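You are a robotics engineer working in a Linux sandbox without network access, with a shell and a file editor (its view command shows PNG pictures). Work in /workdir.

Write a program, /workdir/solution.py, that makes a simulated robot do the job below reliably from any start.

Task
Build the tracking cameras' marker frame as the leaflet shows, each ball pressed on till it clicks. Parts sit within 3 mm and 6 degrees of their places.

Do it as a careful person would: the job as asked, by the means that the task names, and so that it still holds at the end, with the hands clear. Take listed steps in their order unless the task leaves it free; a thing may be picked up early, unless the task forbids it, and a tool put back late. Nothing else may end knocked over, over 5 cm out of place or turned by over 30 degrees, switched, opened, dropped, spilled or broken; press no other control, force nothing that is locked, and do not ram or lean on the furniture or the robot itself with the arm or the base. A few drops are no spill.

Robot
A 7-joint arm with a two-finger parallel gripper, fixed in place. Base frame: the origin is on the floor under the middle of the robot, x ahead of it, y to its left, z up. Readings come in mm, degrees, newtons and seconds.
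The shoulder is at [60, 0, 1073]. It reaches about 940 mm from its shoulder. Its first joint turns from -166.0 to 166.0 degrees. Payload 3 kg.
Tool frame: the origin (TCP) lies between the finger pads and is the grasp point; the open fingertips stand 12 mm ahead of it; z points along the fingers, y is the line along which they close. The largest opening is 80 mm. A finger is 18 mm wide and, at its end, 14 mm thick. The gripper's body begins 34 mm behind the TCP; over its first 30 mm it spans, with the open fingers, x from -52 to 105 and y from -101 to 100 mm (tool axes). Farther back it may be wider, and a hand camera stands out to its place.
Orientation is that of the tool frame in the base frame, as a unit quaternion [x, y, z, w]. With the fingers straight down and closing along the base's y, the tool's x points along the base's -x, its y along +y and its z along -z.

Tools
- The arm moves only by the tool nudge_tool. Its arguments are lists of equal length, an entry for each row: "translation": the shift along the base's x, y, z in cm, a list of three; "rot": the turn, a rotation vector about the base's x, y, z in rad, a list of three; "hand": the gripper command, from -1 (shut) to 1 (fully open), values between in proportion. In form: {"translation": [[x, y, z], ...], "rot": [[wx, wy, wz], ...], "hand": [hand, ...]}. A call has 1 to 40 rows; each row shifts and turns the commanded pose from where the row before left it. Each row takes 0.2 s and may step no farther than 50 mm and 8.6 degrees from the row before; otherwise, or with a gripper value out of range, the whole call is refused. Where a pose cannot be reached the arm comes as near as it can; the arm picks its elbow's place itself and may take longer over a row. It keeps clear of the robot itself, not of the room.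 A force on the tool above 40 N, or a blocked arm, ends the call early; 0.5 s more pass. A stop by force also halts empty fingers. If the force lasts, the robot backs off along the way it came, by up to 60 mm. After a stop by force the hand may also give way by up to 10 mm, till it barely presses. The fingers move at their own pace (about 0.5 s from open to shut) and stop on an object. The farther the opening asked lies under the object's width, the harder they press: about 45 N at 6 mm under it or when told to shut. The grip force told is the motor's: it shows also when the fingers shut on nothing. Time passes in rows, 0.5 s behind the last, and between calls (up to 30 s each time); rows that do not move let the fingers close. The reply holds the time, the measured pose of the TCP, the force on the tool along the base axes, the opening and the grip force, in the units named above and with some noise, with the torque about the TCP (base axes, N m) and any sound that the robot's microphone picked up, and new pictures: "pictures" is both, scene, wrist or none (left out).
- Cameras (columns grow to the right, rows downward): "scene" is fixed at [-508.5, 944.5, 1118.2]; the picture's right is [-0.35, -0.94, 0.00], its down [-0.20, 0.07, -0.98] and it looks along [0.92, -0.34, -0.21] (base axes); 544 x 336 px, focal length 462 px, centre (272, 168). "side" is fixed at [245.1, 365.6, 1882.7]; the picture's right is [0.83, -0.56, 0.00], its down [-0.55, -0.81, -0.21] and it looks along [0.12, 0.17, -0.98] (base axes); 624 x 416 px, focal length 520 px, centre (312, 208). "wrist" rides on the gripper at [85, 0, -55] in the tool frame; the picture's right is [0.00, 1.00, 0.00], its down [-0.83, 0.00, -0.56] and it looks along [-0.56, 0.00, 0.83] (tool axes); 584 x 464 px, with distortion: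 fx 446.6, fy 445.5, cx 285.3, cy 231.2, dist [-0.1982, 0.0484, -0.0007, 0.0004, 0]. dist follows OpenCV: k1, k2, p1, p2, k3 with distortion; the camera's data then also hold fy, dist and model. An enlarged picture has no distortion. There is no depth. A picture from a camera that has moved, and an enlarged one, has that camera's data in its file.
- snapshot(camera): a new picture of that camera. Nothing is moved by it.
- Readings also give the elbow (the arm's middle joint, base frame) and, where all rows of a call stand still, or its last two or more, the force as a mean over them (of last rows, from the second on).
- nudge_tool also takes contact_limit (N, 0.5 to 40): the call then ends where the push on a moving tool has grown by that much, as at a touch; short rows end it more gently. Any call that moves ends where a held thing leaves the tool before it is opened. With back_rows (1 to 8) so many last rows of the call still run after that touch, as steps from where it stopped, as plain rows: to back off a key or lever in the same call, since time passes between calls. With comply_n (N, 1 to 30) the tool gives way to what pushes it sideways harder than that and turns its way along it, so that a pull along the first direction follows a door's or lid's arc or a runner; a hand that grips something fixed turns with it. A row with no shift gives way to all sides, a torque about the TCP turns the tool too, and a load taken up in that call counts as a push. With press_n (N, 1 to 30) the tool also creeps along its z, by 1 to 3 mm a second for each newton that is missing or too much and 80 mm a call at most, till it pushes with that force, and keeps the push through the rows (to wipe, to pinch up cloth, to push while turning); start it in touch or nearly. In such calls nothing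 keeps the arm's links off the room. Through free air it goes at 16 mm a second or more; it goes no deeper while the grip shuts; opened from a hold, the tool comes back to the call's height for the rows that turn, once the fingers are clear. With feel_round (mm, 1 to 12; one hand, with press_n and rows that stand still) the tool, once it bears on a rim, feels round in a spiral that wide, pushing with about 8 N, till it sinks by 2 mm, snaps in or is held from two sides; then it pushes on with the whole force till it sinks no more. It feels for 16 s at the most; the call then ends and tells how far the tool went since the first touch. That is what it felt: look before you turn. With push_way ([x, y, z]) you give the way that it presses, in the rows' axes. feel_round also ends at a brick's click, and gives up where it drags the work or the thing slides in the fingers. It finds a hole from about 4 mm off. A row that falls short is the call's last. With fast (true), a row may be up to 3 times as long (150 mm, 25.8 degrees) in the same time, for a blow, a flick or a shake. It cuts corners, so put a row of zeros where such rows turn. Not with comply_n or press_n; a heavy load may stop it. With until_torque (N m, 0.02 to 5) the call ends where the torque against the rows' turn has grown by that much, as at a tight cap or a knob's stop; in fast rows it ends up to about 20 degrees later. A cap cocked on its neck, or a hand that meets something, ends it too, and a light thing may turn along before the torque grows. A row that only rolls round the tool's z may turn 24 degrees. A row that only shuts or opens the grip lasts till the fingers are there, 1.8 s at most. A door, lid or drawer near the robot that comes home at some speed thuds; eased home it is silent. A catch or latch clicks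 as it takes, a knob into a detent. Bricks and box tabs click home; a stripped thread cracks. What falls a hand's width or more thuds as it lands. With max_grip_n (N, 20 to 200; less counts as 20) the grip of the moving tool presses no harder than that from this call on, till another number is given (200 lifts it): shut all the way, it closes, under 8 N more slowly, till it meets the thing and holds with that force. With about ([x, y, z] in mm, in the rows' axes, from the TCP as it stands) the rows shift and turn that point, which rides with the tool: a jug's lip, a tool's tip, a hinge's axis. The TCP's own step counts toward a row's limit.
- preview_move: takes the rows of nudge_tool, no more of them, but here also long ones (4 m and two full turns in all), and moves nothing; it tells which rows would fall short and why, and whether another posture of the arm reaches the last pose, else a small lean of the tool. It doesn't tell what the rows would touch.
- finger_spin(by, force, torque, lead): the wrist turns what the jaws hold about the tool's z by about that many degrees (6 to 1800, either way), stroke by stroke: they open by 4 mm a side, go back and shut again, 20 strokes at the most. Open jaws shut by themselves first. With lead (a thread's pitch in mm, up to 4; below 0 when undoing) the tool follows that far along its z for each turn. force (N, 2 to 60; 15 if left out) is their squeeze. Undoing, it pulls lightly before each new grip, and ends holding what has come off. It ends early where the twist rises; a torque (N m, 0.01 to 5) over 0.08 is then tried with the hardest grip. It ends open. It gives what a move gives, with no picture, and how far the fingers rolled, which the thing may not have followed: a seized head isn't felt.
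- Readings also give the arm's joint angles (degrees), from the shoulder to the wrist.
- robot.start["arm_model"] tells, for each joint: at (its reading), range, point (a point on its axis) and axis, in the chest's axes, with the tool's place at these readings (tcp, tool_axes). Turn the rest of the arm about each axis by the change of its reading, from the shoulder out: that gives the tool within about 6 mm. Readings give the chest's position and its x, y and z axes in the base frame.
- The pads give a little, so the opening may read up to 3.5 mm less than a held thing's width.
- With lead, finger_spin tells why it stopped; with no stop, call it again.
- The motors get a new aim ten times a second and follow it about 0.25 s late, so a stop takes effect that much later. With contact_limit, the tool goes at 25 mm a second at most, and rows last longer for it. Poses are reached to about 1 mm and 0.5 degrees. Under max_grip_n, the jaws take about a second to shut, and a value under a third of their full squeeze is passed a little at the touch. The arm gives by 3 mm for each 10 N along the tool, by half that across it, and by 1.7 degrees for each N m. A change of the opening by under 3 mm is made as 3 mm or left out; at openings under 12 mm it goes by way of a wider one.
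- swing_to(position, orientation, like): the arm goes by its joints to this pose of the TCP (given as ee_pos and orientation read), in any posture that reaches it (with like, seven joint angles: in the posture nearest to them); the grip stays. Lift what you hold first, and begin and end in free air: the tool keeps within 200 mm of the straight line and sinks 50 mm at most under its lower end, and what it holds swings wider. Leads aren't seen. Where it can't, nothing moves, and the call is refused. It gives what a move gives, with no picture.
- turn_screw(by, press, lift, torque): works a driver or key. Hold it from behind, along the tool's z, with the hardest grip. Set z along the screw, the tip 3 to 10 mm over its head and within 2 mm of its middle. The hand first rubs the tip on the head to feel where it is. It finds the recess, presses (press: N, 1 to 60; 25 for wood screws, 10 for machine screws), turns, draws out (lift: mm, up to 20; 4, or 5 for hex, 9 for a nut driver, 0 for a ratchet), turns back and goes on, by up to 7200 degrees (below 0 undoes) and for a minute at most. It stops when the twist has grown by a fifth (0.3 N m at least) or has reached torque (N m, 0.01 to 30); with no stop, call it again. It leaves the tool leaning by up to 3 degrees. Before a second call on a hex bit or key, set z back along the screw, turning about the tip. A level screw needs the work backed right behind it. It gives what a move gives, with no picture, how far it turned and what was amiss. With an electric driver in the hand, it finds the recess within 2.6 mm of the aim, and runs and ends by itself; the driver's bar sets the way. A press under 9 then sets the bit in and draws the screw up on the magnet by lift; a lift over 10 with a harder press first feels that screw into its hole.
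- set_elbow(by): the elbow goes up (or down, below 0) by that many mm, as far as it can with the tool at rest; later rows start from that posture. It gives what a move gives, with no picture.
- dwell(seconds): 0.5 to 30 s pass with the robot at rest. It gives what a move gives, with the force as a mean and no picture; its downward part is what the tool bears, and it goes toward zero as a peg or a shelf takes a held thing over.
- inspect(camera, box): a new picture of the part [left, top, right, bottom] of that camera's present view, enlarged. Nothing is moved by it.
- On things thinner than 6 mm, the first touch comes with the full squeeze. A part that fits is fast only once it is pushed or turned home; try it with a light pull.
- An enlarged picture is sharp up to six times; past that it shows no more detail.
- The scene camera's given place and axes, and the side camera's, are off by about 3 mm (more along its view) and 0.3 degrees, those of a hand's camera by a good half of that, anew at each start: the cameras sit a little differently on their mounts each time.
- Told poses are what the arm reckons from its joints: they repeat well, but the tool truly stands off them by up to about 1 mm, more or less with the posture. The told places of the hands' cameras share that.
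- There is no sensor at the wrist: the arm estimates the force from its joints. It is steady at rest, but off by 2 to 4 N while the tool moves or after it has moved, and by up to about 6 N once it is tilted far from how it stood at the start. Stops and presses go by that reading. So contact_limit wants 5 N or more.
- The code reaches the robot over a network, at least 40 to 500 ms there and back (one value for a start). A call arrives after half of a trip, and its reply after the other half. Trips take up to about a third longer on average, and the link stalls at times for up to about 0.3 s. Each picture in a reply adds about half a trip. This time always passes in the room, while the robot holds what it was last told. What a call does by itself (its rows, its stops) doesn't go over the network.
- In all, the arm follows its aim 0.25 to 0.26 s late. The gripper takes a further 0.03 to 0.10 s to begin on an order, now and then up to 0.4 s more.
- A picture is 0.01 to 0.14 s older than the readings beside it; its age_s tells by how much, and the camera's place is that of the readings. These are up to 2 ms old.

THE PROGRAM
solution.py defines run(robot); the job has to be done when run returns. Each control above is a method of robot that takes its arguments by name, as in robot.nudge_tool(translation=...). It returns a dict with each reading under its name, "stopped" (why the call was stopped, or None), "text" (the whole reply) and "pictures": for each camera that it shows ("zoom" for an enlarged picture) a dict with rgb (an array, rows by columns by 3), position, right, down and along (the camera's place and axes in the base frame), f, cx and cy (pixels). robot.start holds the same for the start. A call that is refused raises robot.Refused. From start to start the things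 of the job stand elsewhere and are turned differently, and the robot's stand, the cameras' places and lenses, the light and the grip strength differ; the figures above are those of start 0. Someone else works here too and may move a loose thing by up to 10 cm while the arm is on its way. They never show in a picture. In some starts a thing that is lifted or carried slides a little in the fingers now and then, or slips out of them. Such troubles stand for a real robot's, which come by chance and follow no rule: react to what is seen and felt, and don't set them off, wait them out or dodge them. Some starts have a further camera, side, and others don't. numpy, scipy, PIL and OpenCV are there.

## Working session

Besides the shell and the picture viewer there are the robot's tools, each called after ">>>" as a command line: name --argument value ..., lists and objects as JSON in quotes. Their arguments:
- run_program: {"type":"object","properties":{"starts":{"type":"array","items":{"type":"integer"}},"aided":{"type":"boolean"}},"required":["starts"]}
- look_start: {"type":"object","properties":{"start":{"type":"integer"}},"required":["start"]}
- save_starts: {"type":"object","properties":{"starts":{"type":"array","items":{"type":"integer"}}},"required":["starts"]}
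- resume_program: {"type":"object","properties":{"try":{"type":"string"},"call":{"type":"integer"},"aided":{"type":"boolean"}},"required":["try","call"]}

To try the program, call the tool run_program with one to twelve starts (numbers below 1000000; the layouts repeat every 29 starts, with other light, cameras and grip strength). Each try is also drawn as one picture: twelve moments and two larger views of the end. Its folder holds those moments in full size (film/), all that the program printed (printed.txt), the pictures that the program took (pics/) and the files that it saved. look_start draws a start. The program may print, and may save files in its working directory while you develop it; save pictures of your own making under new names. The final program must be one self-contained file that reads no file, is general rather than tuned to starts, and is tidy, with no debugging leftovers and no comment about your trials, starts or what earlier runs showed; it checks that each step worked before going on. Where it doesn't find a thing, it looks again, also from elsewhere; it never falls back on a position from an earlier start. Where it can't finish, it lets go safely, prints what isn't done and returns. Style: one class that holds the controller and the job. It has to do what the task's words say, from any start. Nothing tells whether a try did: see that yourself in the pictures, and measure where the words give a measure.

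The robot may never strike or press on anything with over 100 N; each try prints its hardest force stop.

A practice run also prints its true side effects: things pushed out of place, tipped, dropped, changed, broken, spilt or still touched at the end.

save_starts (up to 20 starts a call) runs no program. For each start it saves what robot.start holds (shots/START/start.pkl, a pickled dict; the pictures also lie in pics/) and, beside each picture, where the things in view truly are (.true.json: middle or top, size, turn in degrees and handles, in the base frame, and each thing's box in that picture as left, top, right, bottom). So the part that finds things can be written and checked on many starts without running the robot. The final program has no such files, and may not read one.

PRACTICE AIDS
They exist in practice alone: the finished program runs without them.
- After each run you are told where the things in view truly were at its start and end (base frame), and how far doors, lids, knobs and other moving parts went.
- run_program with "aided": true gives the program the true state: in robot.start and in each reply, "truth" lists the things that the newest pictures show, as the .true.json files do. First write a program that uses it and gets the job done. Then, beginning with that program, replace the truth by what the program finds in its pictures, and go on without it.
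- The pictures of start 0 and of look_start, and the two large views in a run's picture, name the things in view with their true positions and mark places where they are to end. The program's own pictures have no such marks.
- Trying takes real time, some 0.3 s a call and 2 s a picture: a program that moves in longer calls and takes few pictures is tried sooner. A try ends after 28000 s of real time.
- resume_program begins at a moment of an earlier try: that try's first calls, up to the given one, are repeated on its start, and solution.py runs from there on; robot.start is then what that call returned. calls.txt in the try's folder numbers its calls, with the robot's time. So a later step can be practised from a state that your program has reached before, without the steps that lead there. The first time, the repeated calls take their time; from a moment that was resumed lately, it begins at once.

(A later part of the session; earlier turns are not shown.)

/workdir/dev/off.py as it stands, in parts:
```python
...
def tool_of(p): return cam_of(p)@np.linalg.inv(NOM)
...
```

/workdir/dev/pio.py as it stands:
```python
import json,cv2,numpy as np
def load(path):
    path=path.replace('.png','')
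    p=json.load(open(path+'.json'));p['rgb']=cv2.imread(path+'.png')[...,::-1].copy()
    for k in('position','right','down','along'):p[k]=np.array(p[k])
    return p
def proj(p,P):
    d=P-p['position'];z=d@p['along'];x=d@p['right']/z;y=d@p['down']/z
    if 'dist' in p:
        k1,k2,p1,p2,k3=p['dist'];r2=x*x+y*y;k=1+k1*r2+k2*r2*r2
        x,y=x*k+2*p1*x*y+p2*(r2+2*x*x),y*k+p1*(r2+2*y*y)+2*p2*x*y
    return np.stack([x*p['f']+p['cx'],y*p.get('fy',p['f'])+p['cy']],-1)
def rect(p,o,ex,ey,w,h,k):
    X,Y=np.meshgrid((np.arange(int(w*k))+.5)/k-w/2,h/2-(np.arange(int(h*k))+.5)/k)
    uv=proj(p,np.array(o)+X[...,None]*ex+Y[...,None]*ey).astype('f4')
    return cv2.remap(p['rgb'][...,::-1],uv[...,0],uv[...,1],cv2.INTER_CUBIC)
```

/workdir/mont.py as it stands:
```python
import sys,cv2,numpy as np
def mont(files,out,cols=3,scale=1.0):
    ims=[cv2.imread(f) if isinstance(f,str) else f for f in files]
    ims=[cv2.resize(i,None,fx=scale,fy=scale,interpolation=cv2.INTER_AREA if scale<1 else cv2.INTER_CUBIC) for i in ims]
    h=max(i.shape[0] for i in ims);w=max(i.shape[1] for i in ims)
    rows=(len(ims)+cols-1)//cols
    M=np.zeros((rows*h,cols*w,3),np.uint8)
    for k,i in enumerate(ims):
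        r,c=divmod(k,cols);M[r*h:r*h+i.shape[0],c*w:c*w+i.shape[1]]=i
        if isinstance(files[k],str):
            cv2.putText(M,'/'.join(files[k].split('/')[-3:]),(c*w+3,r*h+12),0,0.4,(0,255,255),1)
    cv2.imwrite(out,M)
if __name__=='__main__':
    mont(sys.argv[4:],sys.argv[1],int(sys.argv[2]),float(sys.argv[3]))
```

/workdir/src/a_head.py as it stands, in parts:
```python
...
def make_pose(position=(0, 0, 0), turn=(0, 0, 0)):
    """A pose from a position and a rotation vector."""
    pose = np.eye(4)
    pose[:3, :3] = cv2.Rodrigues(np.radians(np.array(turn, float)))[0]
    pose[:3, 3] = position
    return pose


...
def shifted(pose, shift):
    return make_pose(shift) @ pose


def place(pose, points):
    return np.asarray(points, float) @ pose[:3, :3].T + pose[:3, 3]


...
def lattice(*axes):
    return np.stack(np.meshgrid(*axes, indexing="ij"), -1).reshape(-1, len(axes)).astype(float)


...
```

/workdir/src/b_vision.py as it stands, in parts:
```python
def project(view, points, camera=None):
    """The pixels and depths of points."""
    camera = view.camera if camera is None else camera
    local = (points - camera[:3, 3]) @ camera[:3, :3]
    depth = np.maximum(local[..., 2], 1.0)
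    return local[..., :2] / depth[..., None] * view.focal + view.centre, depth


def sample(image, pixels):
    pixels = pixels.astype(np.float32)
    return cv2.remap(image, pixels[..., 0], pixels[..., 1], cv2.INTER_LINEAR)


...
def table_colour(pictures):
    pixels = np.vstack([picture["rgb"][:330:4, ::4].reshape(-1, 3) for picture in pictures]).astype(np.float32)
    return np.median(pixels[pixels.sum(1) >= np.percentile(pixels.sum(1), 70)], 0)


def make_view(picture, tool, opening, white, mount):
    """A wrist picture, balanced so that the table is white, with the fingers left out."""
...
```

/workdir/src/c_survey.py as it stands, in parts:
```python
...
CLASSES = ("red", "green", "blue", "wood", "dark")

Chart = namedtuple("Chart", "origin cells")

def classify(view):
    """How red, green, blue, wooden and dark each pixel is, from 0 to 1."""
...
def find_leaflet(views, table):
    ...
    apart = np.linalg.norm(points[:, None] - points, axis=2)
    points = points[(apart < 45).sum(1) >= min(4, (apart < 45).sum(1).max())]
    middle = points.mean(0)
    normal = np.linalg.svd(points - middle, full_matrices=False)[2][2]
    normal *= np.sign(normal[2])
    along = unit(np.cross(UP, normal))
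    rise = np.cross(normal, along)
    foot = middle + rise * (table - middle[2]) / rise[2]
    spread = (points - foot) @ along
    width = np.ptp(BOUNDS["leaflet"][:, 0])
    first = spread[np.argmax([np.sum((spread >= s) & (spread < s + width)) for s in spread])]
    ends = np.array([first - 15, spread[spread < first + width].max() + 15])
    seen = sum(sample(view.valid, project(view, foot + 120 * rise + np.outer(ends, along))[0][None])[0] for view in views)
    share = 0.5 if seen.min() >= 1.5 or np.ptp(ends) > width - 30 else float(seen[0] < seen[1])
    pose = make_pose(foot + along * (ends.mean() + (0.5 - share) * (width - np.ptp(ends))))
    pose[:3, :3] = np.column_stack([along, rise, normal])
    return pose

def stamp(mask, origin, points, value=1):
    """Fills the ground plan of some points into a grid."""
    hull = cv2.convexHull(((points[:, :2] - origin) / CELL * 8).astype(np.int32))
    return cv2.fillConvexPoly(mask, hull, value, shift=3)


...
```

```bash
cd /workdir; cat dev/off.py; cat dev/t3.py; cat dev/lib1.py; cat dev/e7.py
```

```text
import sys,pickle,json,glob,numpy as np,cv2,time
sys.path[:0]=['/workdir','/workdir/dev']
from mont import mont
from plan import truth
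from pio import load
for f in sorted(glob.glob('/workdir/src/[a-d]_*.py')): exec(compile(open(f).read(),f,'exec'))
np.set_printoptions(precision=2,suppress=True,linewidth=170)
NOM=np.eye(4);NOM[:3,:3]=Rotation.from_matrix(np.array([[0,1,0],[-0.8265,0,-0.563],[-0.563,0,0.8265]]).T).as_matrix();NOM[:3,3]=[85,0,-55]
def cam_of(p):
    c=make_pose(p['position']);c[:3,:3]=Rotation.from_matrix(np.column_stack([p['right'],p['down'],p['along']])).as_matrix();return c
def tool_of(p): return cam_of(p)@np.linalg.inv(NOM)
def tpose(t):
    P=level([*t['centre'][:2],t['foot_top_z'][0]],t['yaw'])
    if t['name'] in ARM_LENGTH: P=P@make_pose((-ARM_LENGTH[t['name']]/2,0,0))
    return P
def tworld(things):
    w={};k=0
    for t in things:
        n={'corner block':'block','marker holder':'holder'}.get(t['name'],t['name'])
        if n=='marker ball': n=BALLS[min(k,2)];k+=1
        if n in MODELS: w[n]=tpose(t)
    return w
def show(view,items=(),others={},k=1):
    im=np.clip(view.image[...,::-1]*170,0,255).astype('u1');im=cv2.resize(im,None,fx=k,fy=k,interpolation=cv2.INTER_CUBIC)
    for name,pose in items:
        for tone,pts,nm in contours(view,name,pose,{a:b for a,b in others.items() if a!=name}):
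            px,dep=project(view,place(pose,pts));off,h=find_edges(view,tone,place(pose,pts),nm,0.7)
            for p,o,hh,dd in zip(px,off,h,dep):
                ok=hh>0.03 and abs(o)*dd/view.focal<2.5*max(.15,.5*dd/view.focal)
                cv2.circle(im,tuple(np.round(((p+.5)*k-.5)*8).astype(int)),8,(0,255,255) if ok else (255,0,255),-1,cv2.LINE_AA,3)
    return im
from off import *
ims=[];store={}
for f in sorted(glob.glob('/workdir/runs/01[23]_start*/survey.pkl')):
    s=int(f.split('start')[1].split('/')[0])
    if len(sys.argv)>1 and str(s) not in sys.argv[1:]: continue
    log=pickle.load(open(f,'rb'));pics=[r['pictures']['wrist'] for r in log]
    things={t['name']+str(t['centre']):t for r in log for t in r['truth']}.values();W=tworld(list(things)+truth(s))
    t0=time.time();white=table_colour(pics);views=[make_view(p,tool_of(p),80,white,np.eye(4)) for p in pics]
    table=find_table_height(views);t1=time.time();L=find_leaflet(views,table);t2=time.time()
    lt=[t for t in list(things)+truth(s) if t['name']=='leaflet']
    out=f'start {s} table {table:.1f} leaflet {place(L,[0,0,0])-unit(L[:3,2]*FLAT)*96} {yaw_of(L):.0f} {[(t["centre"],t["yaw"]) for t in lt]}\n   '
    views=[without(v,corners_of('leaflet',L),3) for v in views]
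    cl=[classify(v) for v in views];parts={'leaflet':L}
    for name in('holder','block','red arm','green arm','blue post','green post','red post'):
        rest=make_pose((0,0,table+(6 if name in('blue post','green post') else 0)));res=[]
        for g in guesses(name,rest,views,cl):
            vs=[max(views,key=lambda v:sum(len(c[1]) for c in contours(v,name,g,{})))]
            flat='post' not in name
            P=search(name,g,vs,parts,9,4*flat);P,sup,_=fit(name,P,vs,parts,(5,5,1,0,0,3*flat),3);res.append((sup,P))
        if not res: print('   MISSING',name);continue
        sup,P=max(res,key=lambda r:r[0]);parts[name]=P;ss=sorted([r[0] for r in res])[::-1]+[0,0]
        out+=f'{name}: {np.linalg.norm(P[:2,3]-W[name][:2,3]) if name in W else -1:.0f} {np.array(ss[:3])}; '
    G=find_ground(views,table,parts);o,sh=G.origin,G.cells.shape;print(out,round(time.time()-t0))
    store[s]=(table,parts,tuple(G))
    lay=[from_above(v,v.image,o,sh,table) for v in views];M=sum(i*m[...,None] for i,m in lay)/(sum(m for _,m in lay)[...,None]+1e-3)
    im=np.clip(M[...,::-1]*170,0,255).astype('u1').copy();cv2.drawContours(im,cv2.findContours((G.cells>0).astype('u1'),cv2.RETR_LIST,cv2.CHAIN_APPROX_NONE)[0],-1,(255,0,255),1)
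    c=((parts['block'][:2,3]-o)/CELL).astype(int);im=cv2.getRectSubPix(im,(300,300),tuple(map(float,c)))[::-1].copy();cv2.putText(im,str(s),(5,20),0,0.7,(0,255,255),2);ims.append(im)
mont(ims,'/workdir/tmp/a.png',5,1);pickle.dump(store,open('/workdir/tmp/worlds.pkl','wb'))
import numpy as np, cv2, pickle, time
from scipy.spatial.transform import Rotation as Rot
np.set_printoptions(precision=2,suppress=True,linewidth=160)
UP=np.array([0,0,1.]);S=np.array([60,0,1073.])
def d(yaw): return np.array([np.cos(np.radians(yaw)),np.sin(np.radians(yaw)),0])
def down(yaw,tilt=0):
    x=d(yaw);z=-UP;y=np.cross(z,x)
    return np.column_stack([x,y,z])@Rot.from_euler('y',tilt,degrees=True).as_matrix()
def bearing(p): return np.degrees(np.arctan2(p[1],p[0]-60))
def unit(v): return v/np.linalg.norm(v,axis=-1,keepdims=True)
def posture(p,R):
    L1,L2=np.hypot(316,82.5),np.hypot(384,82.5);a1,a2=np.arctan2(82.5,316),np.arctan2(82.5,384)
    z=R[...,2];dot=lambda a,b:(a*b).sum(-1,keepdims=True)
    F=p-207*z-S;o=unit(F*[1,1,0]);o=unit(o-dot(o,z)*z)
    for _ in range(15):
        W=F-88*o;h=np.hypot(W[...,:1],W[...,1:2]);D=np.hypot(h,W[...,2:]);u=W*[1,1,0]/h
        b=np.arccos(np.clip((D*D-L1*L1-L2*L2)/(2*L1*L2),-1,1))
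        j2=np.arctan2(h,W[...,2:])-np.arctan2(L2*np.sin(b),L1+L2*np.cos(b))-a1;j4=b+a1+a2
        f=u*np.sin(j2+j4)+UP*np.cos(j2+j4);n=unit(f-dot(f,z)*z);gap=np.linalg.norm(n-o,axis=-1);o=unit(o+n)
    bend=u*np.cos(j2+j4)-UP*np.sin(j2+j4)
    j5=np.arctan2(dot(np.cross(bend,z),f),dot(bend,z));j6=np.arccos(dot(f,z))
    j7=np.arctan2(dot(np.cross(-o,R[...,0]),z),dot(-o,R[...,0]));j7=(j7+np.radians(225))%(2*np.pi)-np.radians(225)
    return np.degrees(np.concatenate([np.arctan2(u[...,1:2],u[...,:1]),j2,0*j2,j4,j5,j6,j7],-1)),L1+L2-D[...,0],gap
class X:
    def __init__(s,robot):
        s.r=robot;s.last=robot.start;s.hand=1.0;s.sync();s.truth=s.last.get('truth');s.t0=time.time()
    def thing(s,name,k=0): return [t for t in s.truth if t['name']==name][k]
    def tr(s,name,k=0,cam='side'):
        if cam: s.truth=s.r.snapshot(camera=cam)['truth']
        t=s.thing(name,k);print('   TRUE',name,t['centre'],t['yaw'],t['tilt'],t['foot_top_z']);return np.array(t['centre']),t['yaw']
    def show(s,tag):
        l=s.last;R=Rot.from_quat(l['orientation']).as_matrix()
        if 'truth' in l: s.truth=l['truth'] or s.truth
        print(tag,'t',l['time'],'err',np.array(l['ee_pos'])-s.p,np.degrees(Rot.from_matrix(R@s.R.T).as_rotvec()),'pos',l['ee_pos'],'F',l['contact_force'],'w',l['grip_width'],l['finger_force'],'q',np.round(l['joint angles']).astype(int),{k:v for k,v in l.items() if k not in s.r.start and not k.startswith(('joints','mean'))})
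    def go(s,p=None,R=None,hand=None,step=40,still=0,tag='go',**kw):
        p=s.p if p is None else np.array(p,float);R=s.R if R is None else R
        if hand is not None:s.hand=hand
        rv=Rot.from_matrix(R@s.R.T).as_rotvec();dd=p-s.p
        n=int(max(np.ceil(np.linalg.norm(dd)/step),np.ceil(np.linalg.norm(rv)/0.14),1))
        kw.setdefault('pictures','none')
        s.last=s.r.nudge_tool(translation=[list(dd/n/10)]*n+[[0,0,0]]*still,rot=[list(rv/n)]*n+[[0,0,0]]*still,hand=[s.hand]*(n+still),**kw)
        s.p=p;s.R=R;s.show(tag)
        if s.last['stopped'] or 'out of reach' in s.last['text'] or 'press_n' in kw: s.sync()
        return s.last
    def swing(s,p,R,tag='swing'):
        q,sl,gap=posture(np.array(p,float),R)
        s.last=s.r.swing_to(position=list(p),orientation=list(Rot.from_matrix(R).as_quat()),like=list(q))
        s.p=np.array(p,float);s.R=R;s.show(tag);print('     model',q,sl,gap)
    def sync(s):
        s.p=np.array(s.last['ee_pos']);s.R=Rot.from_quat(s.last['orientation']).as_matrix()
    def snap(s):
        r=s.r.snapshot(camera='wrist');s.pic=r['pictures']['wrist'];s.truth=r.get('truth');return s.pic
    def zoom(s,P,half,cam='wrist'):
        c=s.pic if cam=='wrist' else s.r.start['pictures'][cam]
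        d=np.array(P)-c['position'];z=d@c['along'];x=d@c['right']/z;y=d@c['down']/z
        k=1
        if 'dist' in c: r2=x*x+y*y;k=1+c['dist'][0]*r2+c['dist'][1]*r2*r2
        u=x*k*c['f']+c['cx'];v=y*k*c['f']+c['cy'];h=half/z*c['f']
        H,W=c['rgb'].shape[:2]
        box=[int(max(0,u-h*1.25)),int(max(0,v-h)),int(min(W,u+h*1.25)),int(min(H,v+h))]
        return s.r.inspect(camera=cam,box=box)['pictures']['zoom']
    def over(s,P,dist,yaw,tilt=34):
        R=down(yaw,tilt);along=R@np.array([-0.56,0,0.83]);cam=np.array(P)-along*dist
        s.swing(cam-R@np.array([85,0,-55]),R);s.snap()
    def guarded(s,dz,lim,tag): s.go(s.p-UP*dz,step=4,contact_limit=lim,tag=tag)
def run(robot):
    s=X(robot);b0=bearing(s.p);log=[]
    for b in b0+np.linspace(75,-75,8):
        if abs(b)>130: continue
        p=S*[1,1,0]+520*d(b)+UP*1300;R=down(b+180,12)
        q,sl,gap=posture(p,R)
        try: robot.swing_to(position=list(p),orientation=list(Rot.from_matrix(R).as_quat()),like=list(q))
        except robot.Refused as e: print('refused',b,e);continue
        r=robot.snapshot(camera='wrist');log.append(r)
    pickle.dump(log,open('survey.pkl','wb'))
```

View /workdir/start0/pics/000_side.png

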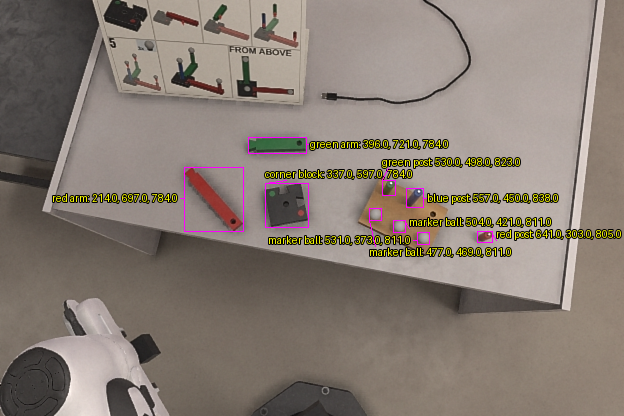

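View /workdir/start0/pics/000_scene.png

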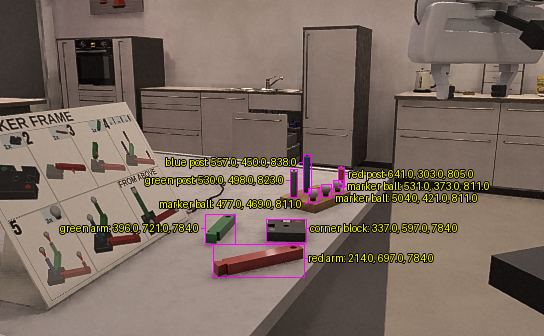

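View /workdir/tmp/a.png

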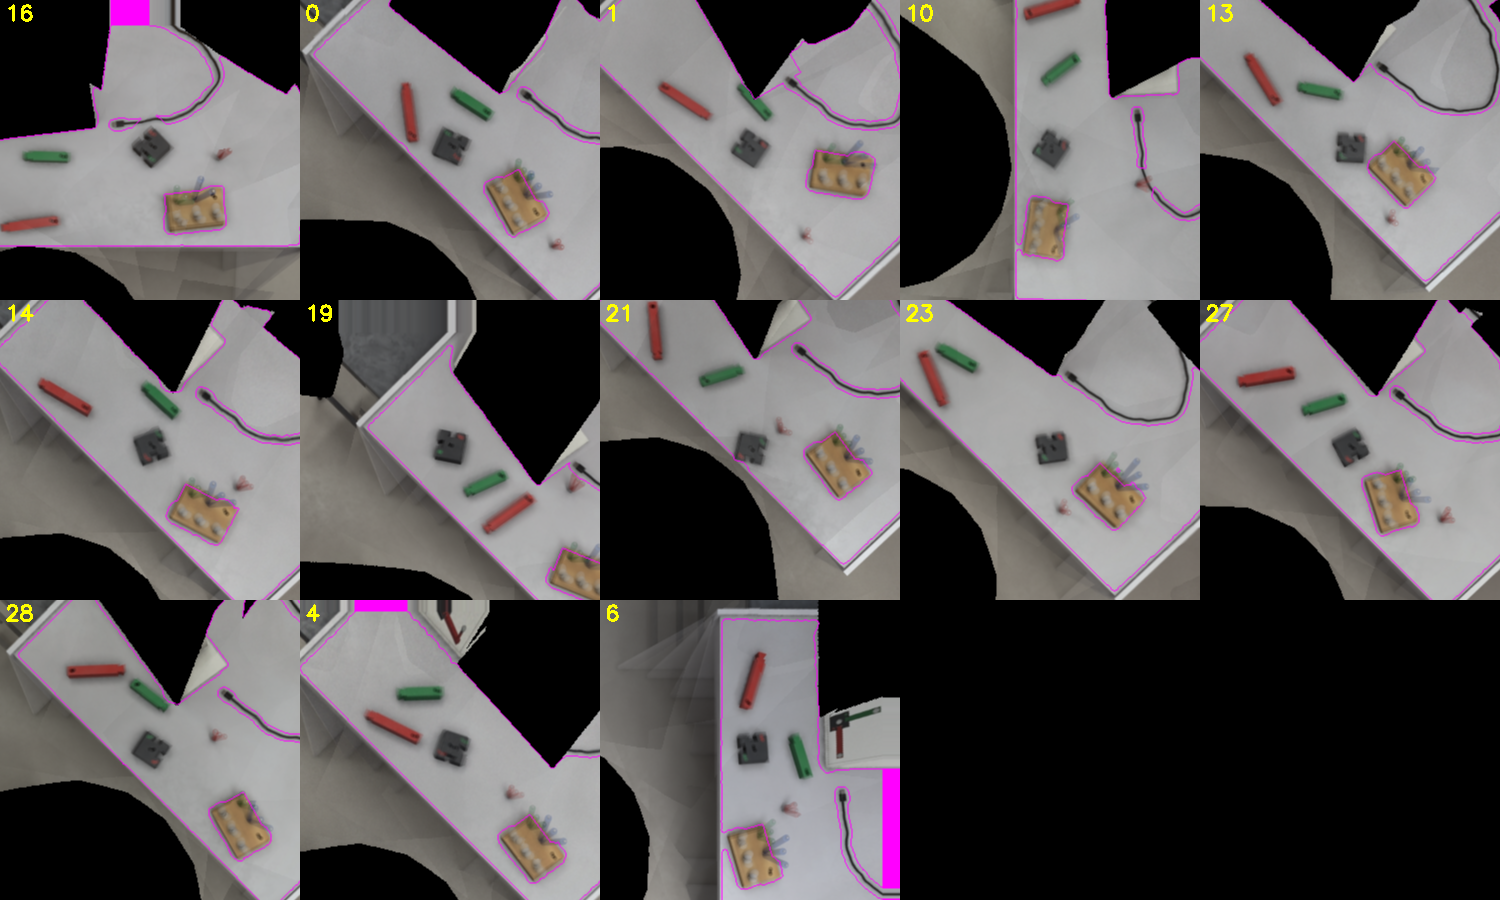

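```bash
cd /workdir; cat dev/e5.py; echo ------; cat dev/e6.py; echo; echo -----; cat dev/e4.py; cat dev/t2.py; cat dev/t1.py; cat plan.py; cat dev/pio.py
```

```text
def run(robot):
    x=X(robot);x.hand=-1
    for k in range(9):
        x.go(x.p-UP*1,still=2,tag='push');print(x.last['mean force'],[(t['name'],t['foot_top_z']) for t in robot.snapshot(camera='wrist')['truth'] if t['name'] in('marker ball','blue post')][:2])
    print(x.last['text'])
    x.go(x.p+UP*8,still=2);x.go(x.p+UP*2,still=2);x.snap();print([(t['name'],t['foot_top_z']) for t in x.truth])
------
def run(robot):
    x=X(robot)
    def drag(name,along,tilt,dist,press):
        c,y=x.tr(name);x.go(hand=-1)
        az=bearing(c);R=down(az+355,tilt)
        x.swing(c-d(az)*150+UP*150,R);c,y=x.tr(name)
        P=c+d(y)*along+UP*10;R=down(bearing(P)+355,tilt);tip=R@np.array([-8,0,11])
        x.go(P-tip+UP*12,R);x.snap()
        x.guarded(16,6,'touch');x.snap()
        if press:
            x.go(x.p-d(az)*dist,step=4,press_n=press,push_way=[0,0,-1],tag='drag')
        else:
            x.go(x.p-UP*1.5,still=2,tag='press');x.go(x.p-d(az)*dist,step=4,contact_limit=15,tag='drag')
        x.snap();x.go(x.p+UP*60-d(az)*40,still=2);x.tr(name)
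    drag('green arm',-25,35,60,0)
    drag('green arm',25,30,60,4)
    drag('red arm',50,25,50,0)

-----
def run(robot):
    x=X(robot)
    c,y=x.tr('corner block')
    x.over(c+UP*10,260,bearing(c)+180);c,y=x.tr('corner block',cam=None);x.zoom(c+UP*10,50)
    x.zoom(c+UP*10+d(y)*32,22);x.zoom(c+UP*10+d(y+90)*32,22);x.zoom(c+UP*10,22)
    for name,L in(('green arm',126),('red arm',166)):
        c,y=x.tr(name)
        x.over(c+UP*10,260,bearing(c)+355);c,y=x.tr(name,cam=None);x.zoom(c+UP*10,L*0.48)
        x.zoom(c+UP*10-d(y)*(L/2-12),22);x.zoom(c+UP*10+d(y)*(L/2-12),22)
    # drag
    c,y=x.tr('green arm');x.go(hand=-1)
    x.swing(c+UP*90,down(bearing(c)+180));c,y=x.tr('green arm');x.go(c+UP*28)
    x.guarded(15,6,'touch');x.go(x.p-UP*1,tag='press')
    x.go(x.p+d(y+90)*30,step=5,tag='drag');x.go(x.p+UP*80);x.tr('green arm')
    # red arm
    c,y=x.tr('red arm');g=c-d(y)*33;x.go(hand=0.2)
    x.swing(g+UP*90,down(y+180));x.snap();c,y=x.tr('red arm',cam=None);g=c-d(y)*33;x.go(g+UP*60)
    x.guarded(55,10,'down');x.go(hand=-1,still=3,tag='shut');x.snap();x.tr('red arm',cam=None)
    x.go(x.p+UP*70);x.snap();x.tr('red arm',cam=None)
    b,yb=x.tr('corner block');g=b+d(yb)*(24+50)
    x.swing(g+UP*75,down(yb+180));x.snap();c,y=x.tr('red arm',cam=None)
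    x.go(x.p+(b+d(yb)*107-c)*[1,1,0]-UP*45);x.snap();x.tr('red arm',cam=None)
    x.guarded(30,12,'insert');x.snap();x.tr('red arm',cam=None);x.tr('corner block',cam=None)
    x.go(press_n=15,feel_round=3,still=2,tag='feel');x.snap();x.tr('red arm',cam=None);x.tr('corner block',cam=None)
    x.go(hand=0.2,still=3);x.go(x.p+UP*150);x.snap();x.tr('red arm',cam=None);x.tr('corner block',cam=None)
    # blue post
    c,y=x.tr('blue post');R=down(y+180);x.swing(c+UP*150,R);x.snap();c,y=x.tr('blue post',cam=None)
    x.go(c+UP*75);x.snap();x.guarded(38,10,'down');x.go(hand=-1,still=3,tag='shut');x.snap();x.tr('blue post',cam=None)
    x.go(x.p+UP*30,step=5,tag='pull');x.go(x.p+UP*90);x.snap();c,y=x.tr('blue post',cam=None);x.zoom(c-UP*45,20);x.zoom(c,70,'scene');x.zoom(c-UP*45,35,'scene')
    b,yb=x.tr('corner block');x.go(x.p+(b-c)*[1,1,0]);x.go(x.p-UP*95);x.snap();c,y=x.tr('blue post',cam=None)
    x.go(x.p+(b-c)*[1,1,0]);x.guarded(60,10,'insert');x.snap();x.tr('blue post',cam=None)
    x.go(press_n=20,feel_round=3,still=2,tag='feel');x.snap();x.tr('blue post',cam=None)
    x.go(hand=0.2,still=3);x.go(x.p+UP*100);x.snap();x.tr('blue post',cam=None)
    # ball
    c,y=x.tr('marker ball');R=down(y+180);x.swing(c+UP*170,R);x.snap()
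    x.go(c+UP*40);x.snap();x.zoom(c,22);x.guarded(36,10,'down');x.go(hand=-1,still=3,tag='shut');x.snap()
    x.go(x.p+UP*20,step=5,tag='pull');x.go(x.p+UP*10);x.snap();x.zoom(c,22);x.go(x.p+UP*120);x.snap();x.zoom(x.p-UP*10,18);x.zoom(x.p,35,'scene')
    b,yb=x.tr('blue post');x.go(x.p+(b-x.p)*[1,1,0]);x.go(b+UP*(58+17+12));x.snap();x.zoom(b+UP*62,22)
    print([t for t in x.truth if t['name']=='marker ball'])
    x.guarded(30,8,'insert');x.snap();print([t for t in x.truth if t['name'] in('marker ball','blue post')])
    x.go(press_n=25,feel_round=3,still=2,tag='feel');x.snap();print([t for t in x.truth if t['name'] in('marker ball','blue post')])
    x.go(hand=0.2,still=3);x.go(x.p+UP*40);x.snap();print([t for t in x.truth if t['name'] in('marker ball','blue post')]);x.zoom(b+UP*60,35,'scene')
    print('real',time.time()-x.t0)
from off import *
D='/workdir/runs/008_start1/pics/'
W=tworld(truth(1));inv=np.linalg.inv
def V(n,op=80,white=np.array([165,150,150],'f4')):
    p=load(glob.glob(D+f'{n:03d}_*.png')[0]);return make_view(p,tool_of(p),op,white,np.eye(4)),tool_of(p)
def rv(P): return Rotation.from_matrix(P[:3,:3]).as_rotvec(degrees=True)
ims=[]
v,T=V(43,25.7);G0=inv(T)@W['red arm'];print('tool',T[:3,3],yaw_of(T))
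B=W['block']
for n in (43,45,48,51,53,56):
    v,T=V(n,25.7);P=search('red arm',T@G0,[v],{},4,0);items=[]
    for slack in((5,3,0.05,0,0,2),(5,3,3,1,5,2)):
        Q,s,_=fit('red arm',P,[v],{},slack,pivot=(50,0,15));e=inv(T@G0)@Q
        print(n,'held',e[:3,3],rv(e),round(s,2))
    items.append(('red arm',Q))
    if n>=48:
        B1=search('block',B,[v],{'red arm':Q},6,3)
        for slack in((5,5,0.05,0,0,2),(5,5,3,0,0,2)):
            B2,s,_=fit('block',B1,[v],{'red arm':Q},slack);e=inv(B2)@Q;print('     block',B2[:3,3],round(yaw_of(B2),2),round(s,2),'arm in block',e[:3,3],rv(e))
        items.append(('block',B2))
    ims.append(show(v,items,dict(items)))
v,T=V(69,16.4);P0=level(W['blue post'][:3,3],yaw_of(T));G0=inv(T)@P0;print('tool',T[:3,3],yaw_of(T))
for n,op in ((63,50),(65,50),(69,16.4),(72,16.4),(73,16.4),(80,16.4),(83,16.4)):
    v,T=V(n,op);S0=P0 if n<69 else T@G0;P=search('blue post',S0,[v],{},4,0)
    for slack in((5,5,0.05,0,0,0),(5,5,3,0,0,0),(5,5,3,1,5,0)):
        Q,s,_=fit('blue post',P,[v],{},slack,pivot=(0,0,90));e=inv(S0)@Q
        print(n,'post',e[:3,3],rv(e),round(s,2))
    ims.append(show(v,[('blue post',Q)]))
v,T=V(100,22.9);nm=min(BALLS,key=lambda b:np.linalg.norm(W[b][:2,3]-T[:2,3]));P0=level(W[nm][:3,3],yaw_of(T));G0=inv(T)@P0;print('tool',T[:3,3],yaw_of(T))
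for n,op in ((95,50),(96,50),(100,22.9),(103,22.9),(104,22.9),(107,22.9),(114,22.9)):
    v,T=V(n,op);S0=P0 if n<100 else T@G0;P=search(nm,S0,[v],{},4,0)
    for slack in((5,5,0.05,0,0,0),(5,5,3,0,0,0),(5,5,3,5,5,0)):
        Q,s,_=fit(nm,P,[v],{},slack,pivot=(0,0,17.5));e=inv(S0)@Q
        print(n,'ball',e[:3,3],rv(e),round(s,2))
    ims.append(show(v,[(nm,Q)]))
mont(ims,'/workdir/tmp/a.png',5,0.6)
from off import *
D='/workdir/runs/008_start1/pics/'
W=tworld(truth(1))
def V(n,op=80,white=np.array([165,150,150],'f4')):
    p=load(glob.glob(D+f'{n:03d}_*.png')[0]);return make_view(p,tool_of(p),op,white,np.eye(4))
ims=[]
for n in (3,4,5,6,11,12,13,14,18,19,20,21):
    v=V(n);items=[]
    for name in('block','red arm','green arm'):
        o={a:b for a,b in W.items() if a!=name}
        if sum(len(c[1]) for c in contours(v,name,W[name],o))<20: continue
        t=time.time();P=search(name,W[name],[v],o,6,3);P,s,_=fit(name,P,[v],o,(10,10,3,0,0,10))
        print(n,name,P[:3,3],round(yaw_of(P),2),'true',W[name][:3,3],'sup',round(s,2),'t',round(time.time()-t,2));items.append((name,P))
    ims.append(show(v,items,W))
mont(ims,'/workdir/tmp/a.png',4,0.72)
import pickle,json,glob,numpy as np,cv2
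from mont import mont
def truth(s):
    th={}
    for f in glob.glob(f'/workdir/shots/{s%29}/pics/*.true.json'):
        for t in json.load(open(f))['things']:
            th[(t['name'],tuple(t['centre']))]=t
    return list(th.values())
if __name__=='__main__':
  ims=[]
  for s in range(29):
    d=pickle.load(open(f'shots/{s}/start.pkl','rb'));p=d['pictures']['side'];T=truth(s)
    c=np.mean([t['centre'][:2] for t in T if t['name'] in('corner block','red arm','blue post')],0)
    az=np.arctan2(c[1],c[0]-60);v=np.array([np.cos(az),np.sin(az)]);u=np.array([v[1],-v[0]])
    k=1.8;W,H=620,380
    X,Y=np.meshgrid((np.arange(W)-W/2)*k,(H*0.62-np.arange(H))*k)
    P=np.dstack([c[0]+X*u[0]+Y*v[0],c[1]+X*u[1]+Y*v[1],np.full(X.shape,774.)])-p['position']
    z=P@p['along'];im=cv2.remap(p['rgb'][...,::-1],(P@p['right']/z*p['f']+p['cx']).astype('f4'),(P@p['down']/z*p['f']+p['cy']).astype('f4'),cv2.INTER_CUBIC)
    px=lambda q:(int((q-c)@u/k+W/2),int(H*0.62-(q-c)@v/k))
    cv2.circle(im,px(np.array([60,0])),int(790/k),(0,255,255),1)
    for t in T:
        q=np.array(t['centre'][:2]);a=np.radians(t['yaw']);e=np.array([np.cos(a),np.sin(a)]);n=np.array([-e[1],e[0]])
        cv2.polylines(im,[np.array([px(q+i*e*t['size'][0]/2+j*n*t['size'][1]/2) for i,j in((1,1),(1,-1),(-1,-1),(-1,1))])],True,(255,0,255),1)
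        if t['name']=='corner block':
            cv2.line(im,px(q),px(q+190*e),(0,0,255),1);cv2.line(im,px(q),px(q+150*n),(0,255,0),1)
    cv2.putText(im,str(s),(5,20),0,0.7,(0,255,255),2);ims.append(im)
  mont(ims[:15],'tmp/a.png',3);mont(ims[15:],'tmp/b.png',3)
import json,cv2,numpy as np
def load(path):
    path=path.replace('.png','')
    p=json.load(open(path+'.json'));p['rgb']=cv2.imread(path+'.png')[...,::-1].copy()
    for k in('position','right','down','along'):p[k]=np.array(p[k])
    return p
def proj(p,P):
    d=P-p['position'];z=d@p['along'];x=d@p['right']/z;y=d@p['down']/z
    if 'dist' in p:
        k1,k2,p1,p2,k3=p['dist'];r2=x*x+y*y;k=1+k1*r2+k2*r2*r2
        x,y=x*k+2*p1*x*y+p2*(r2+2*x*x),y*k+p1*(r2+2*y*y)+2*p2*x*y
    return np.stack([x*p['f']+p['cx'],y*p.get('fy',p['f'])+p['cy']],-1)
def rect(p,o,ex,ey,w,h,k):
    X,Y=np.meshgrid((np.arange(int(w*k))+.5)/k-w/2,h/2-(np.arange(int(h*k))+.5)/k)
    uv=proj(p,np.array(o)+X[...,None]*ex+Y[...,None]*ey).astype('f4')
    return cv2.remap(p['rgb'][...,::-1],uv[...,0],uv[...,1],cv2.INTER_CUBIC)
```

```bash
cd /workdir/dev; cat > t5.py <<'E'
from off import *
WS=pickle.load(open('/workdir/tmp/worlds.pkl','rb'));ims=[]
for f in sorted(glob.glob('/workdir/runs/01[23]_start*/survey.pkl')):
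    s=int(f.split('start')[1].split('/')[0])
    log=pickle.load(open(f,'rb'));pics=[r['pictures']['wrist'] for r in log]
    white=table_colour(pics);views=[make_view(p,tool_of(p),80,white,np.eye(4)) for p in pics]
    L=WS[s][1]['leaflet']
    g=lattice(np.arange(-40,340,2),np.arange(-440,440,2),[0])[:,[1,0,2]].reshape(190,440,3)
    P=place(L,g);lay=[]
    for v in views:
        px,d=project(v,P);ok=(sample(v.valid,px)>0.99)&(d>50);lay.append((sample(v.image,px),ok))
    M=sum(i*m[...,None] for i,m in lay)/(sum(m for _,m in lay)[...,None]+1e-3)
    im=np.clip(M[::-1,:,::-1]*170,0,255).astype('u1').copy();cv2.rectangle(im,(115,15),(325,170),(255,0,255),1);cv2.putText(im,str(s),(5,20),0,0.7,(0,255,255),2);ims.append(im)
mont(ims,'/workdir/tmp/a.png',3,1.1)
E
python t5.py
```

```text
(no output)
```

View /workdir/tmp/a.png

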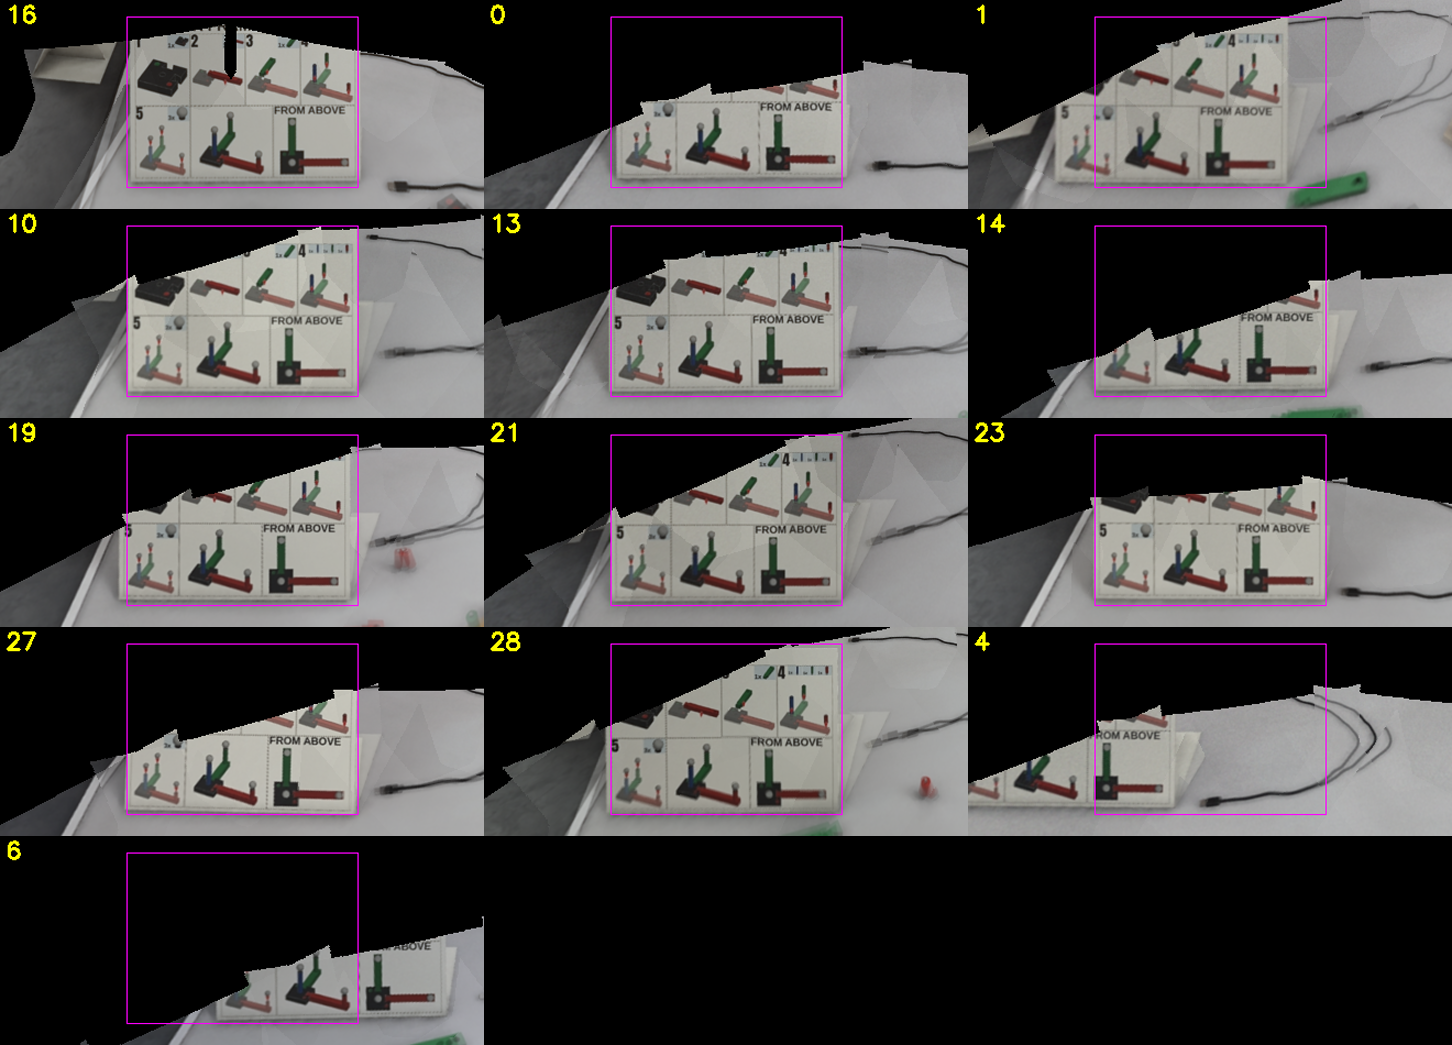

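```bash
cd /workdir; python - <<'E'
s=open('src/c_survey.py').read()
a=s.index("    spread = (points - foot) @ along");b=s.index("def stamp")
s=s[:a]+'''    pose = make_pose(foot)
    pose[:3, :3] = np.column_stack([along, rise, normal])
    shifts = lattice(np.arange(-300, 300, 3), np.arange(-20, 21, 4), [0])
    score = 0
    for tone, corners in LEAFLET_PRINT.items():
        spots = place(pose, shifts[:, None] + lattice(*np.linspace(*corners, 6).T, [0]))
        pixels = [project(view, spots)[0] for view in views]
        seen = np.array([sample(view.valid, p) for view, p in zip(views, pixels)])
        shown = np.array([sample(classify(view), p)[..., CLASSES.index(tone)] for view, p in zip(views, pixels)])
        score = score + ((seen * shown).sum(0) / (seen.sum(0) + 0.1)).mean(1) / len(LEAFLET_PRINT)
    return shifted(pose, along * shifts[np.argmax(score), 0]) if score.max() > 0.5 else None


'''+s[b:]
s=s.replace('''Chart = namedtuple''','''# Coloured patches of the leaflet's drawing "from above", by their corners.
LEAFLET_PRINT = {"red": ((112, 38), (188, 50)), "green": ((84, 66), (96, 118)), "dark": ((71, 25), (109, 63))}

Chart = namedtuple''')
open('src/c_survey.py','w').write(s)
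E
cd dev; sed -i 's/    L=WS\[s\]\[1\]\[.leaflet.\]/    L=find_leaflet(views,WS[s][0])\n    if L is None: print(s,"none");continue/' t5.py; python t5.py; python - <<'E'
import pickle
for s in (0,5):
    d=pickle.load(open(f'/workdir/shots/{s}/start.pkl','rb'));print({k:v for k,v in d.items() if k not in('pictures','text')})
print(d['pictures']['wrist'].keys())
E
cut -c1-330 /workdir/runs/009_start1/printed.txt | head -40
```

```text
{'stopped': None, 'time': 0.0, 'ee_pos': [-5.0, 461.8, 1086.7], 'orientation': [-0.001, 1.0, 0.0, 0.0], 'contact_force': [0.0, 0.0, 0.0], 'wrist_torque': [0.0, 0.0, 0.0], 'grip_width': 79.9, 'finger_force': 0.0, 'joint angles': [49.5, -21.0, 44.7, 131.9, 16.3, 64.3, 85.0], 'elbow': [-22.0, -6.9, 1389.1], 'chest position': [-0.0, 0.0, 1072.9], 'chest axes': [[1.0, 0.0, 0.0], [0.0, 1.0, 0.0], [0.0, 0.0, 1.0]], 'arm_model': {'at': [49.54, -20.97, 44.7, 131.88, 16.25, 64.31, 85.02], 'range': [[-164.0, 164.0], [-99.0, 99.0], [-164.0, 164.0], [6.0, 174.0], [-164.0, 164.0], [-33.0, 179.0], [-209.0, 119.0]], 'point': [[60.0, 0.0, 0.0], [60.0, 0.0, 0.0], [-13.4, -86.1, 295.1], [-22.0, -6.7, 316.1], [-12.4, 374.2, 220.8], [-12.4, 374.2, 220.8], [-4.9, 461.8, 113.7]], 'axis': [[0.0, 0.0, 1.0], [-0.7608, 0.649, 0.0], [-0.2323, -0.2723, 0.9337], [-0.967, -0.0385, -0.2518], [0.0773, 0.8976, -0.4339], [-0.9963, 0.086, 0.0004], [-0.0004, -0.0004, -1.0]], 'slides': [False, False, False, False, False, False, False], 'tcp': [-4.9, 461.8, 13.7], 'tool_axes': [[-1.0, -0.0009, 0.0004], [-0.0009, 1.0, -0.0004], [-0.0004, -0.0004, -1.0]]}}
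{'stopped': None, 'time': 0.0, 'ee_pos': [90.3, 472.1, 1073.1], 'orientation': [0.0, 1.0, 0.0, 0.0], 'contact_force': [0.0, 0.0, 0.0], 'wrist_torque': [0.0, 0.0, 0.0], 'grip_width': 80.0, 'finger_force': 0.0, 'joint angles': [69.8, -13.2, 15.7, 132.5, 4.1, 60.4, 83.1], 'elbow': [41.1, 13.1, 1399.1], 'chest position': [0.1, -0.1, 1072.9], 'chest axes': [[1.0, 0.0004, 0.0], [-0.0004, 1.0, 0.0], [0.0, 0.0, 1.0]], 'arm_model': {'at': [69.8, -13.21, 15.71, 132.48, 4.09, 60.36, 83.1], 'range': [[-164.0, 164.0], [-99.0, 99.0], [-164.0, 164.0], [6.0, 174.0], [-164.0, 164.0], [-33.0, 179.0], [-209.0, 119.0]], 'point': [[60.0, 0.0, 0.0], [60.0, 0.0, 0.0], [35.1, -67.8, 307.6], [40.8, 12.5, 325.8], [80.0, 384.9, 207.1], [80.0, 384.9, 207.1], [90.5, 472.1, 100.0]], 'axis': [[0.0, 0.0, 1.0], [-0.9385, 0.3453, 0.0], [-0.0789, -0.2144, 0.9735], [-0.9945, 0.0849, -0.0619], [0.1045, 0.8625, -0.4952], [-0.9927, 0.1203, 0.0001], [-0.0002, -0.0009, -1.0]], 'slides': [False, False, False, False, False, False, False], 'tcp': [90.5, 472.0, 0.0], 'tool_axes': [[-1.0, 0.0001, 0.0002], [0.0001, 1.0, -0.0009], [-0.0002, -0.0009, -1.0]]}}
dict_keys(['position', 'right', 'down', 'along', 'f', 'cx', 'cy', 'fy', 'dist', 'model', 'age_s', 'rgb'])
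push t 128.2 err [0.  0.1 0.9] [ 0.01  0.11 -0.  ] pos [471.2, 376.8, 908.9] F [0.1, 0.8, 4.2] w 22.9 34.0 q [ 36  15   7 125  -3  40  54] {}
[0.11, 0.85, 3.99] [('blue post', [778.0, 895.0]), ('marker ball', [890.0, 921.0])]
push t 129.7 err [0.  0.2 1.9] [0. 0. 0.] pos [471.2, 376.9, 908.9] F [0.0, 0.6, 6.1] w 22.9 34.1 q [ 36  15   7 125  -3  40  55] {}
[0.03, 0.59, 6.18] [('blue post', [778.0, 895.0]), ('marker ball', [890.0, 921.0])]
push t 131.1 err [ 0.2 -0.3  2.8] [ 0.11 -0.01  0.  ] pos [471.4, 376.4, 908.8] F [0.3, 0.9, 8.0] w 22.9 34.1 q [ 35  15   7 125  -3  40  54] {}
[0.25, 0.84, 8.05] [('blue post', [778.0, 895.0]), ('marker ball', [890.0, 921.0])]
push t 132.6 err [0.6 0.2 3.7] [ 0.11 -0.01  0.  ] pos [471.8, 376.9, 908.7] F [0.9, -0.7, 8.8] w 22.9 33.8 q [ 35  15   7 125  -3  40  54] {}
[0.85, -0.7, 8.72] [('blue post', [778.0, 895.0]), ('marker ball', [890.0, 921.0])]
push t 134.1 err [0.1 0.1 4.6] [ 0.22 -0.13  0.  ] pos [471.3, 376.8, 908.6] F [1.2, -0.5, 10.9] w 22.9 34.1 q [ 36  15   7 125  -3  40  55] {}
[1.07, -0.48, 10.93] [('blue post', [778.0, 895.0]), ('marker ball', [890.0, 920.0])]
push t 135.5 err [0.3 0.5 5.6] [ 0.21 -0.25  0.  ] pos [471.5, 377.2, 908.6] F [0.5, -0.5, 12.3] w 22.9 33.7 q [ 36  15   7 125  -3  40  55] {}
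[0.53, -0.4, 12.26] [('blue post', [778.0, 895.0]), ('marker ball', [890.0, 920.0])]
push t 137.0 err [0.7 1.1 6.8] [ 0.32 -0.26  0.  ] pos [471.9, 377.8, 908.8] F [0.9, 0.1, 15.0] w 22.9 34.1 q [ 36  15   7 125  -3  40  55] {}
[0.83, 0.02, 15.07] [('blue post', [778.0, 895.0]), ('marker ball', [890.0, 920.0])]
push t 138.5 err [0.4 0.8 6.8] [ 0.09 -0.24  0.  ] pos [471.6, 377.5, 907.8] F [0.1, -1.0, 14.1] w 22.9 34.1 q [ 36  15   7 125  -3  40  55] {'heard': 'snap'}
[0.12, -1.03, 14.3] [('blue post', [778.0, 895.0]), ('marker ball', [889.0, 920.0])]
push t 139.9 err [0.4 0.9 7.8] [ 0.21 -0.25  0.  ] pos [471.6, 377.6, 907.8] F [0.3, -1.2, 15.7] w 22.9 33.5 q [ 36  15   7 125  -3  40  55] {}
[0.21, -1.19, 15.75] [('blue post', [778.0, 895.0]), ('marker ball', [889.0, 920.0])]
time: 139.9
ee_pos: [471.6, 377.6, 907.8]
orientation: [0.087, 0.996, 0.001, 0.002]
contact_force: [0.3, -1.2, 15.7]
mean force: [0.21, -1.19, 15.75]
wrist_torque: [0.05, 0.38, -0.01]
grip_width: 22.9
finger_force: 33.5
joint angles: [35.5, 15.1, 7.0, 125.2, -3.1, 39.6, 54.7]
elbow: [186.0, 102.1, 1357.2]
joints allow a turn about the tool's z of: [70.0, -300.0]
chest position: [-0.3, -0.3, 1072.9]
chest axes: [[1.0, 0.0, 0.0003], [0.0, 1.0, 0.0002], [-0.0003, -0.0002, 1.0]]
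stops so far: 1, the hardest at 40 N
go t 141.4 err [-0.4 -0.1 -0.3] [ 0.11 -0.01  0.  ] pos [470.8, 376.6, 907.7] F [2.1, -0.3, 0.3] w 22.9 33.7 q [ 35  15   7 126  -3  40  55] {}
go t 142.7 err [-0.6 -0.2 -0.6] [ 0.11 -0.01  0.  ] pos [470.6, 376.5, 909.4] F [2.2, 0.8, -0.4] w 22.9 33.9 q [ 35  15   7 125  -3  40  54] {}
Traceback (most recent call last):
  File "solution.py", line 71, in run
```

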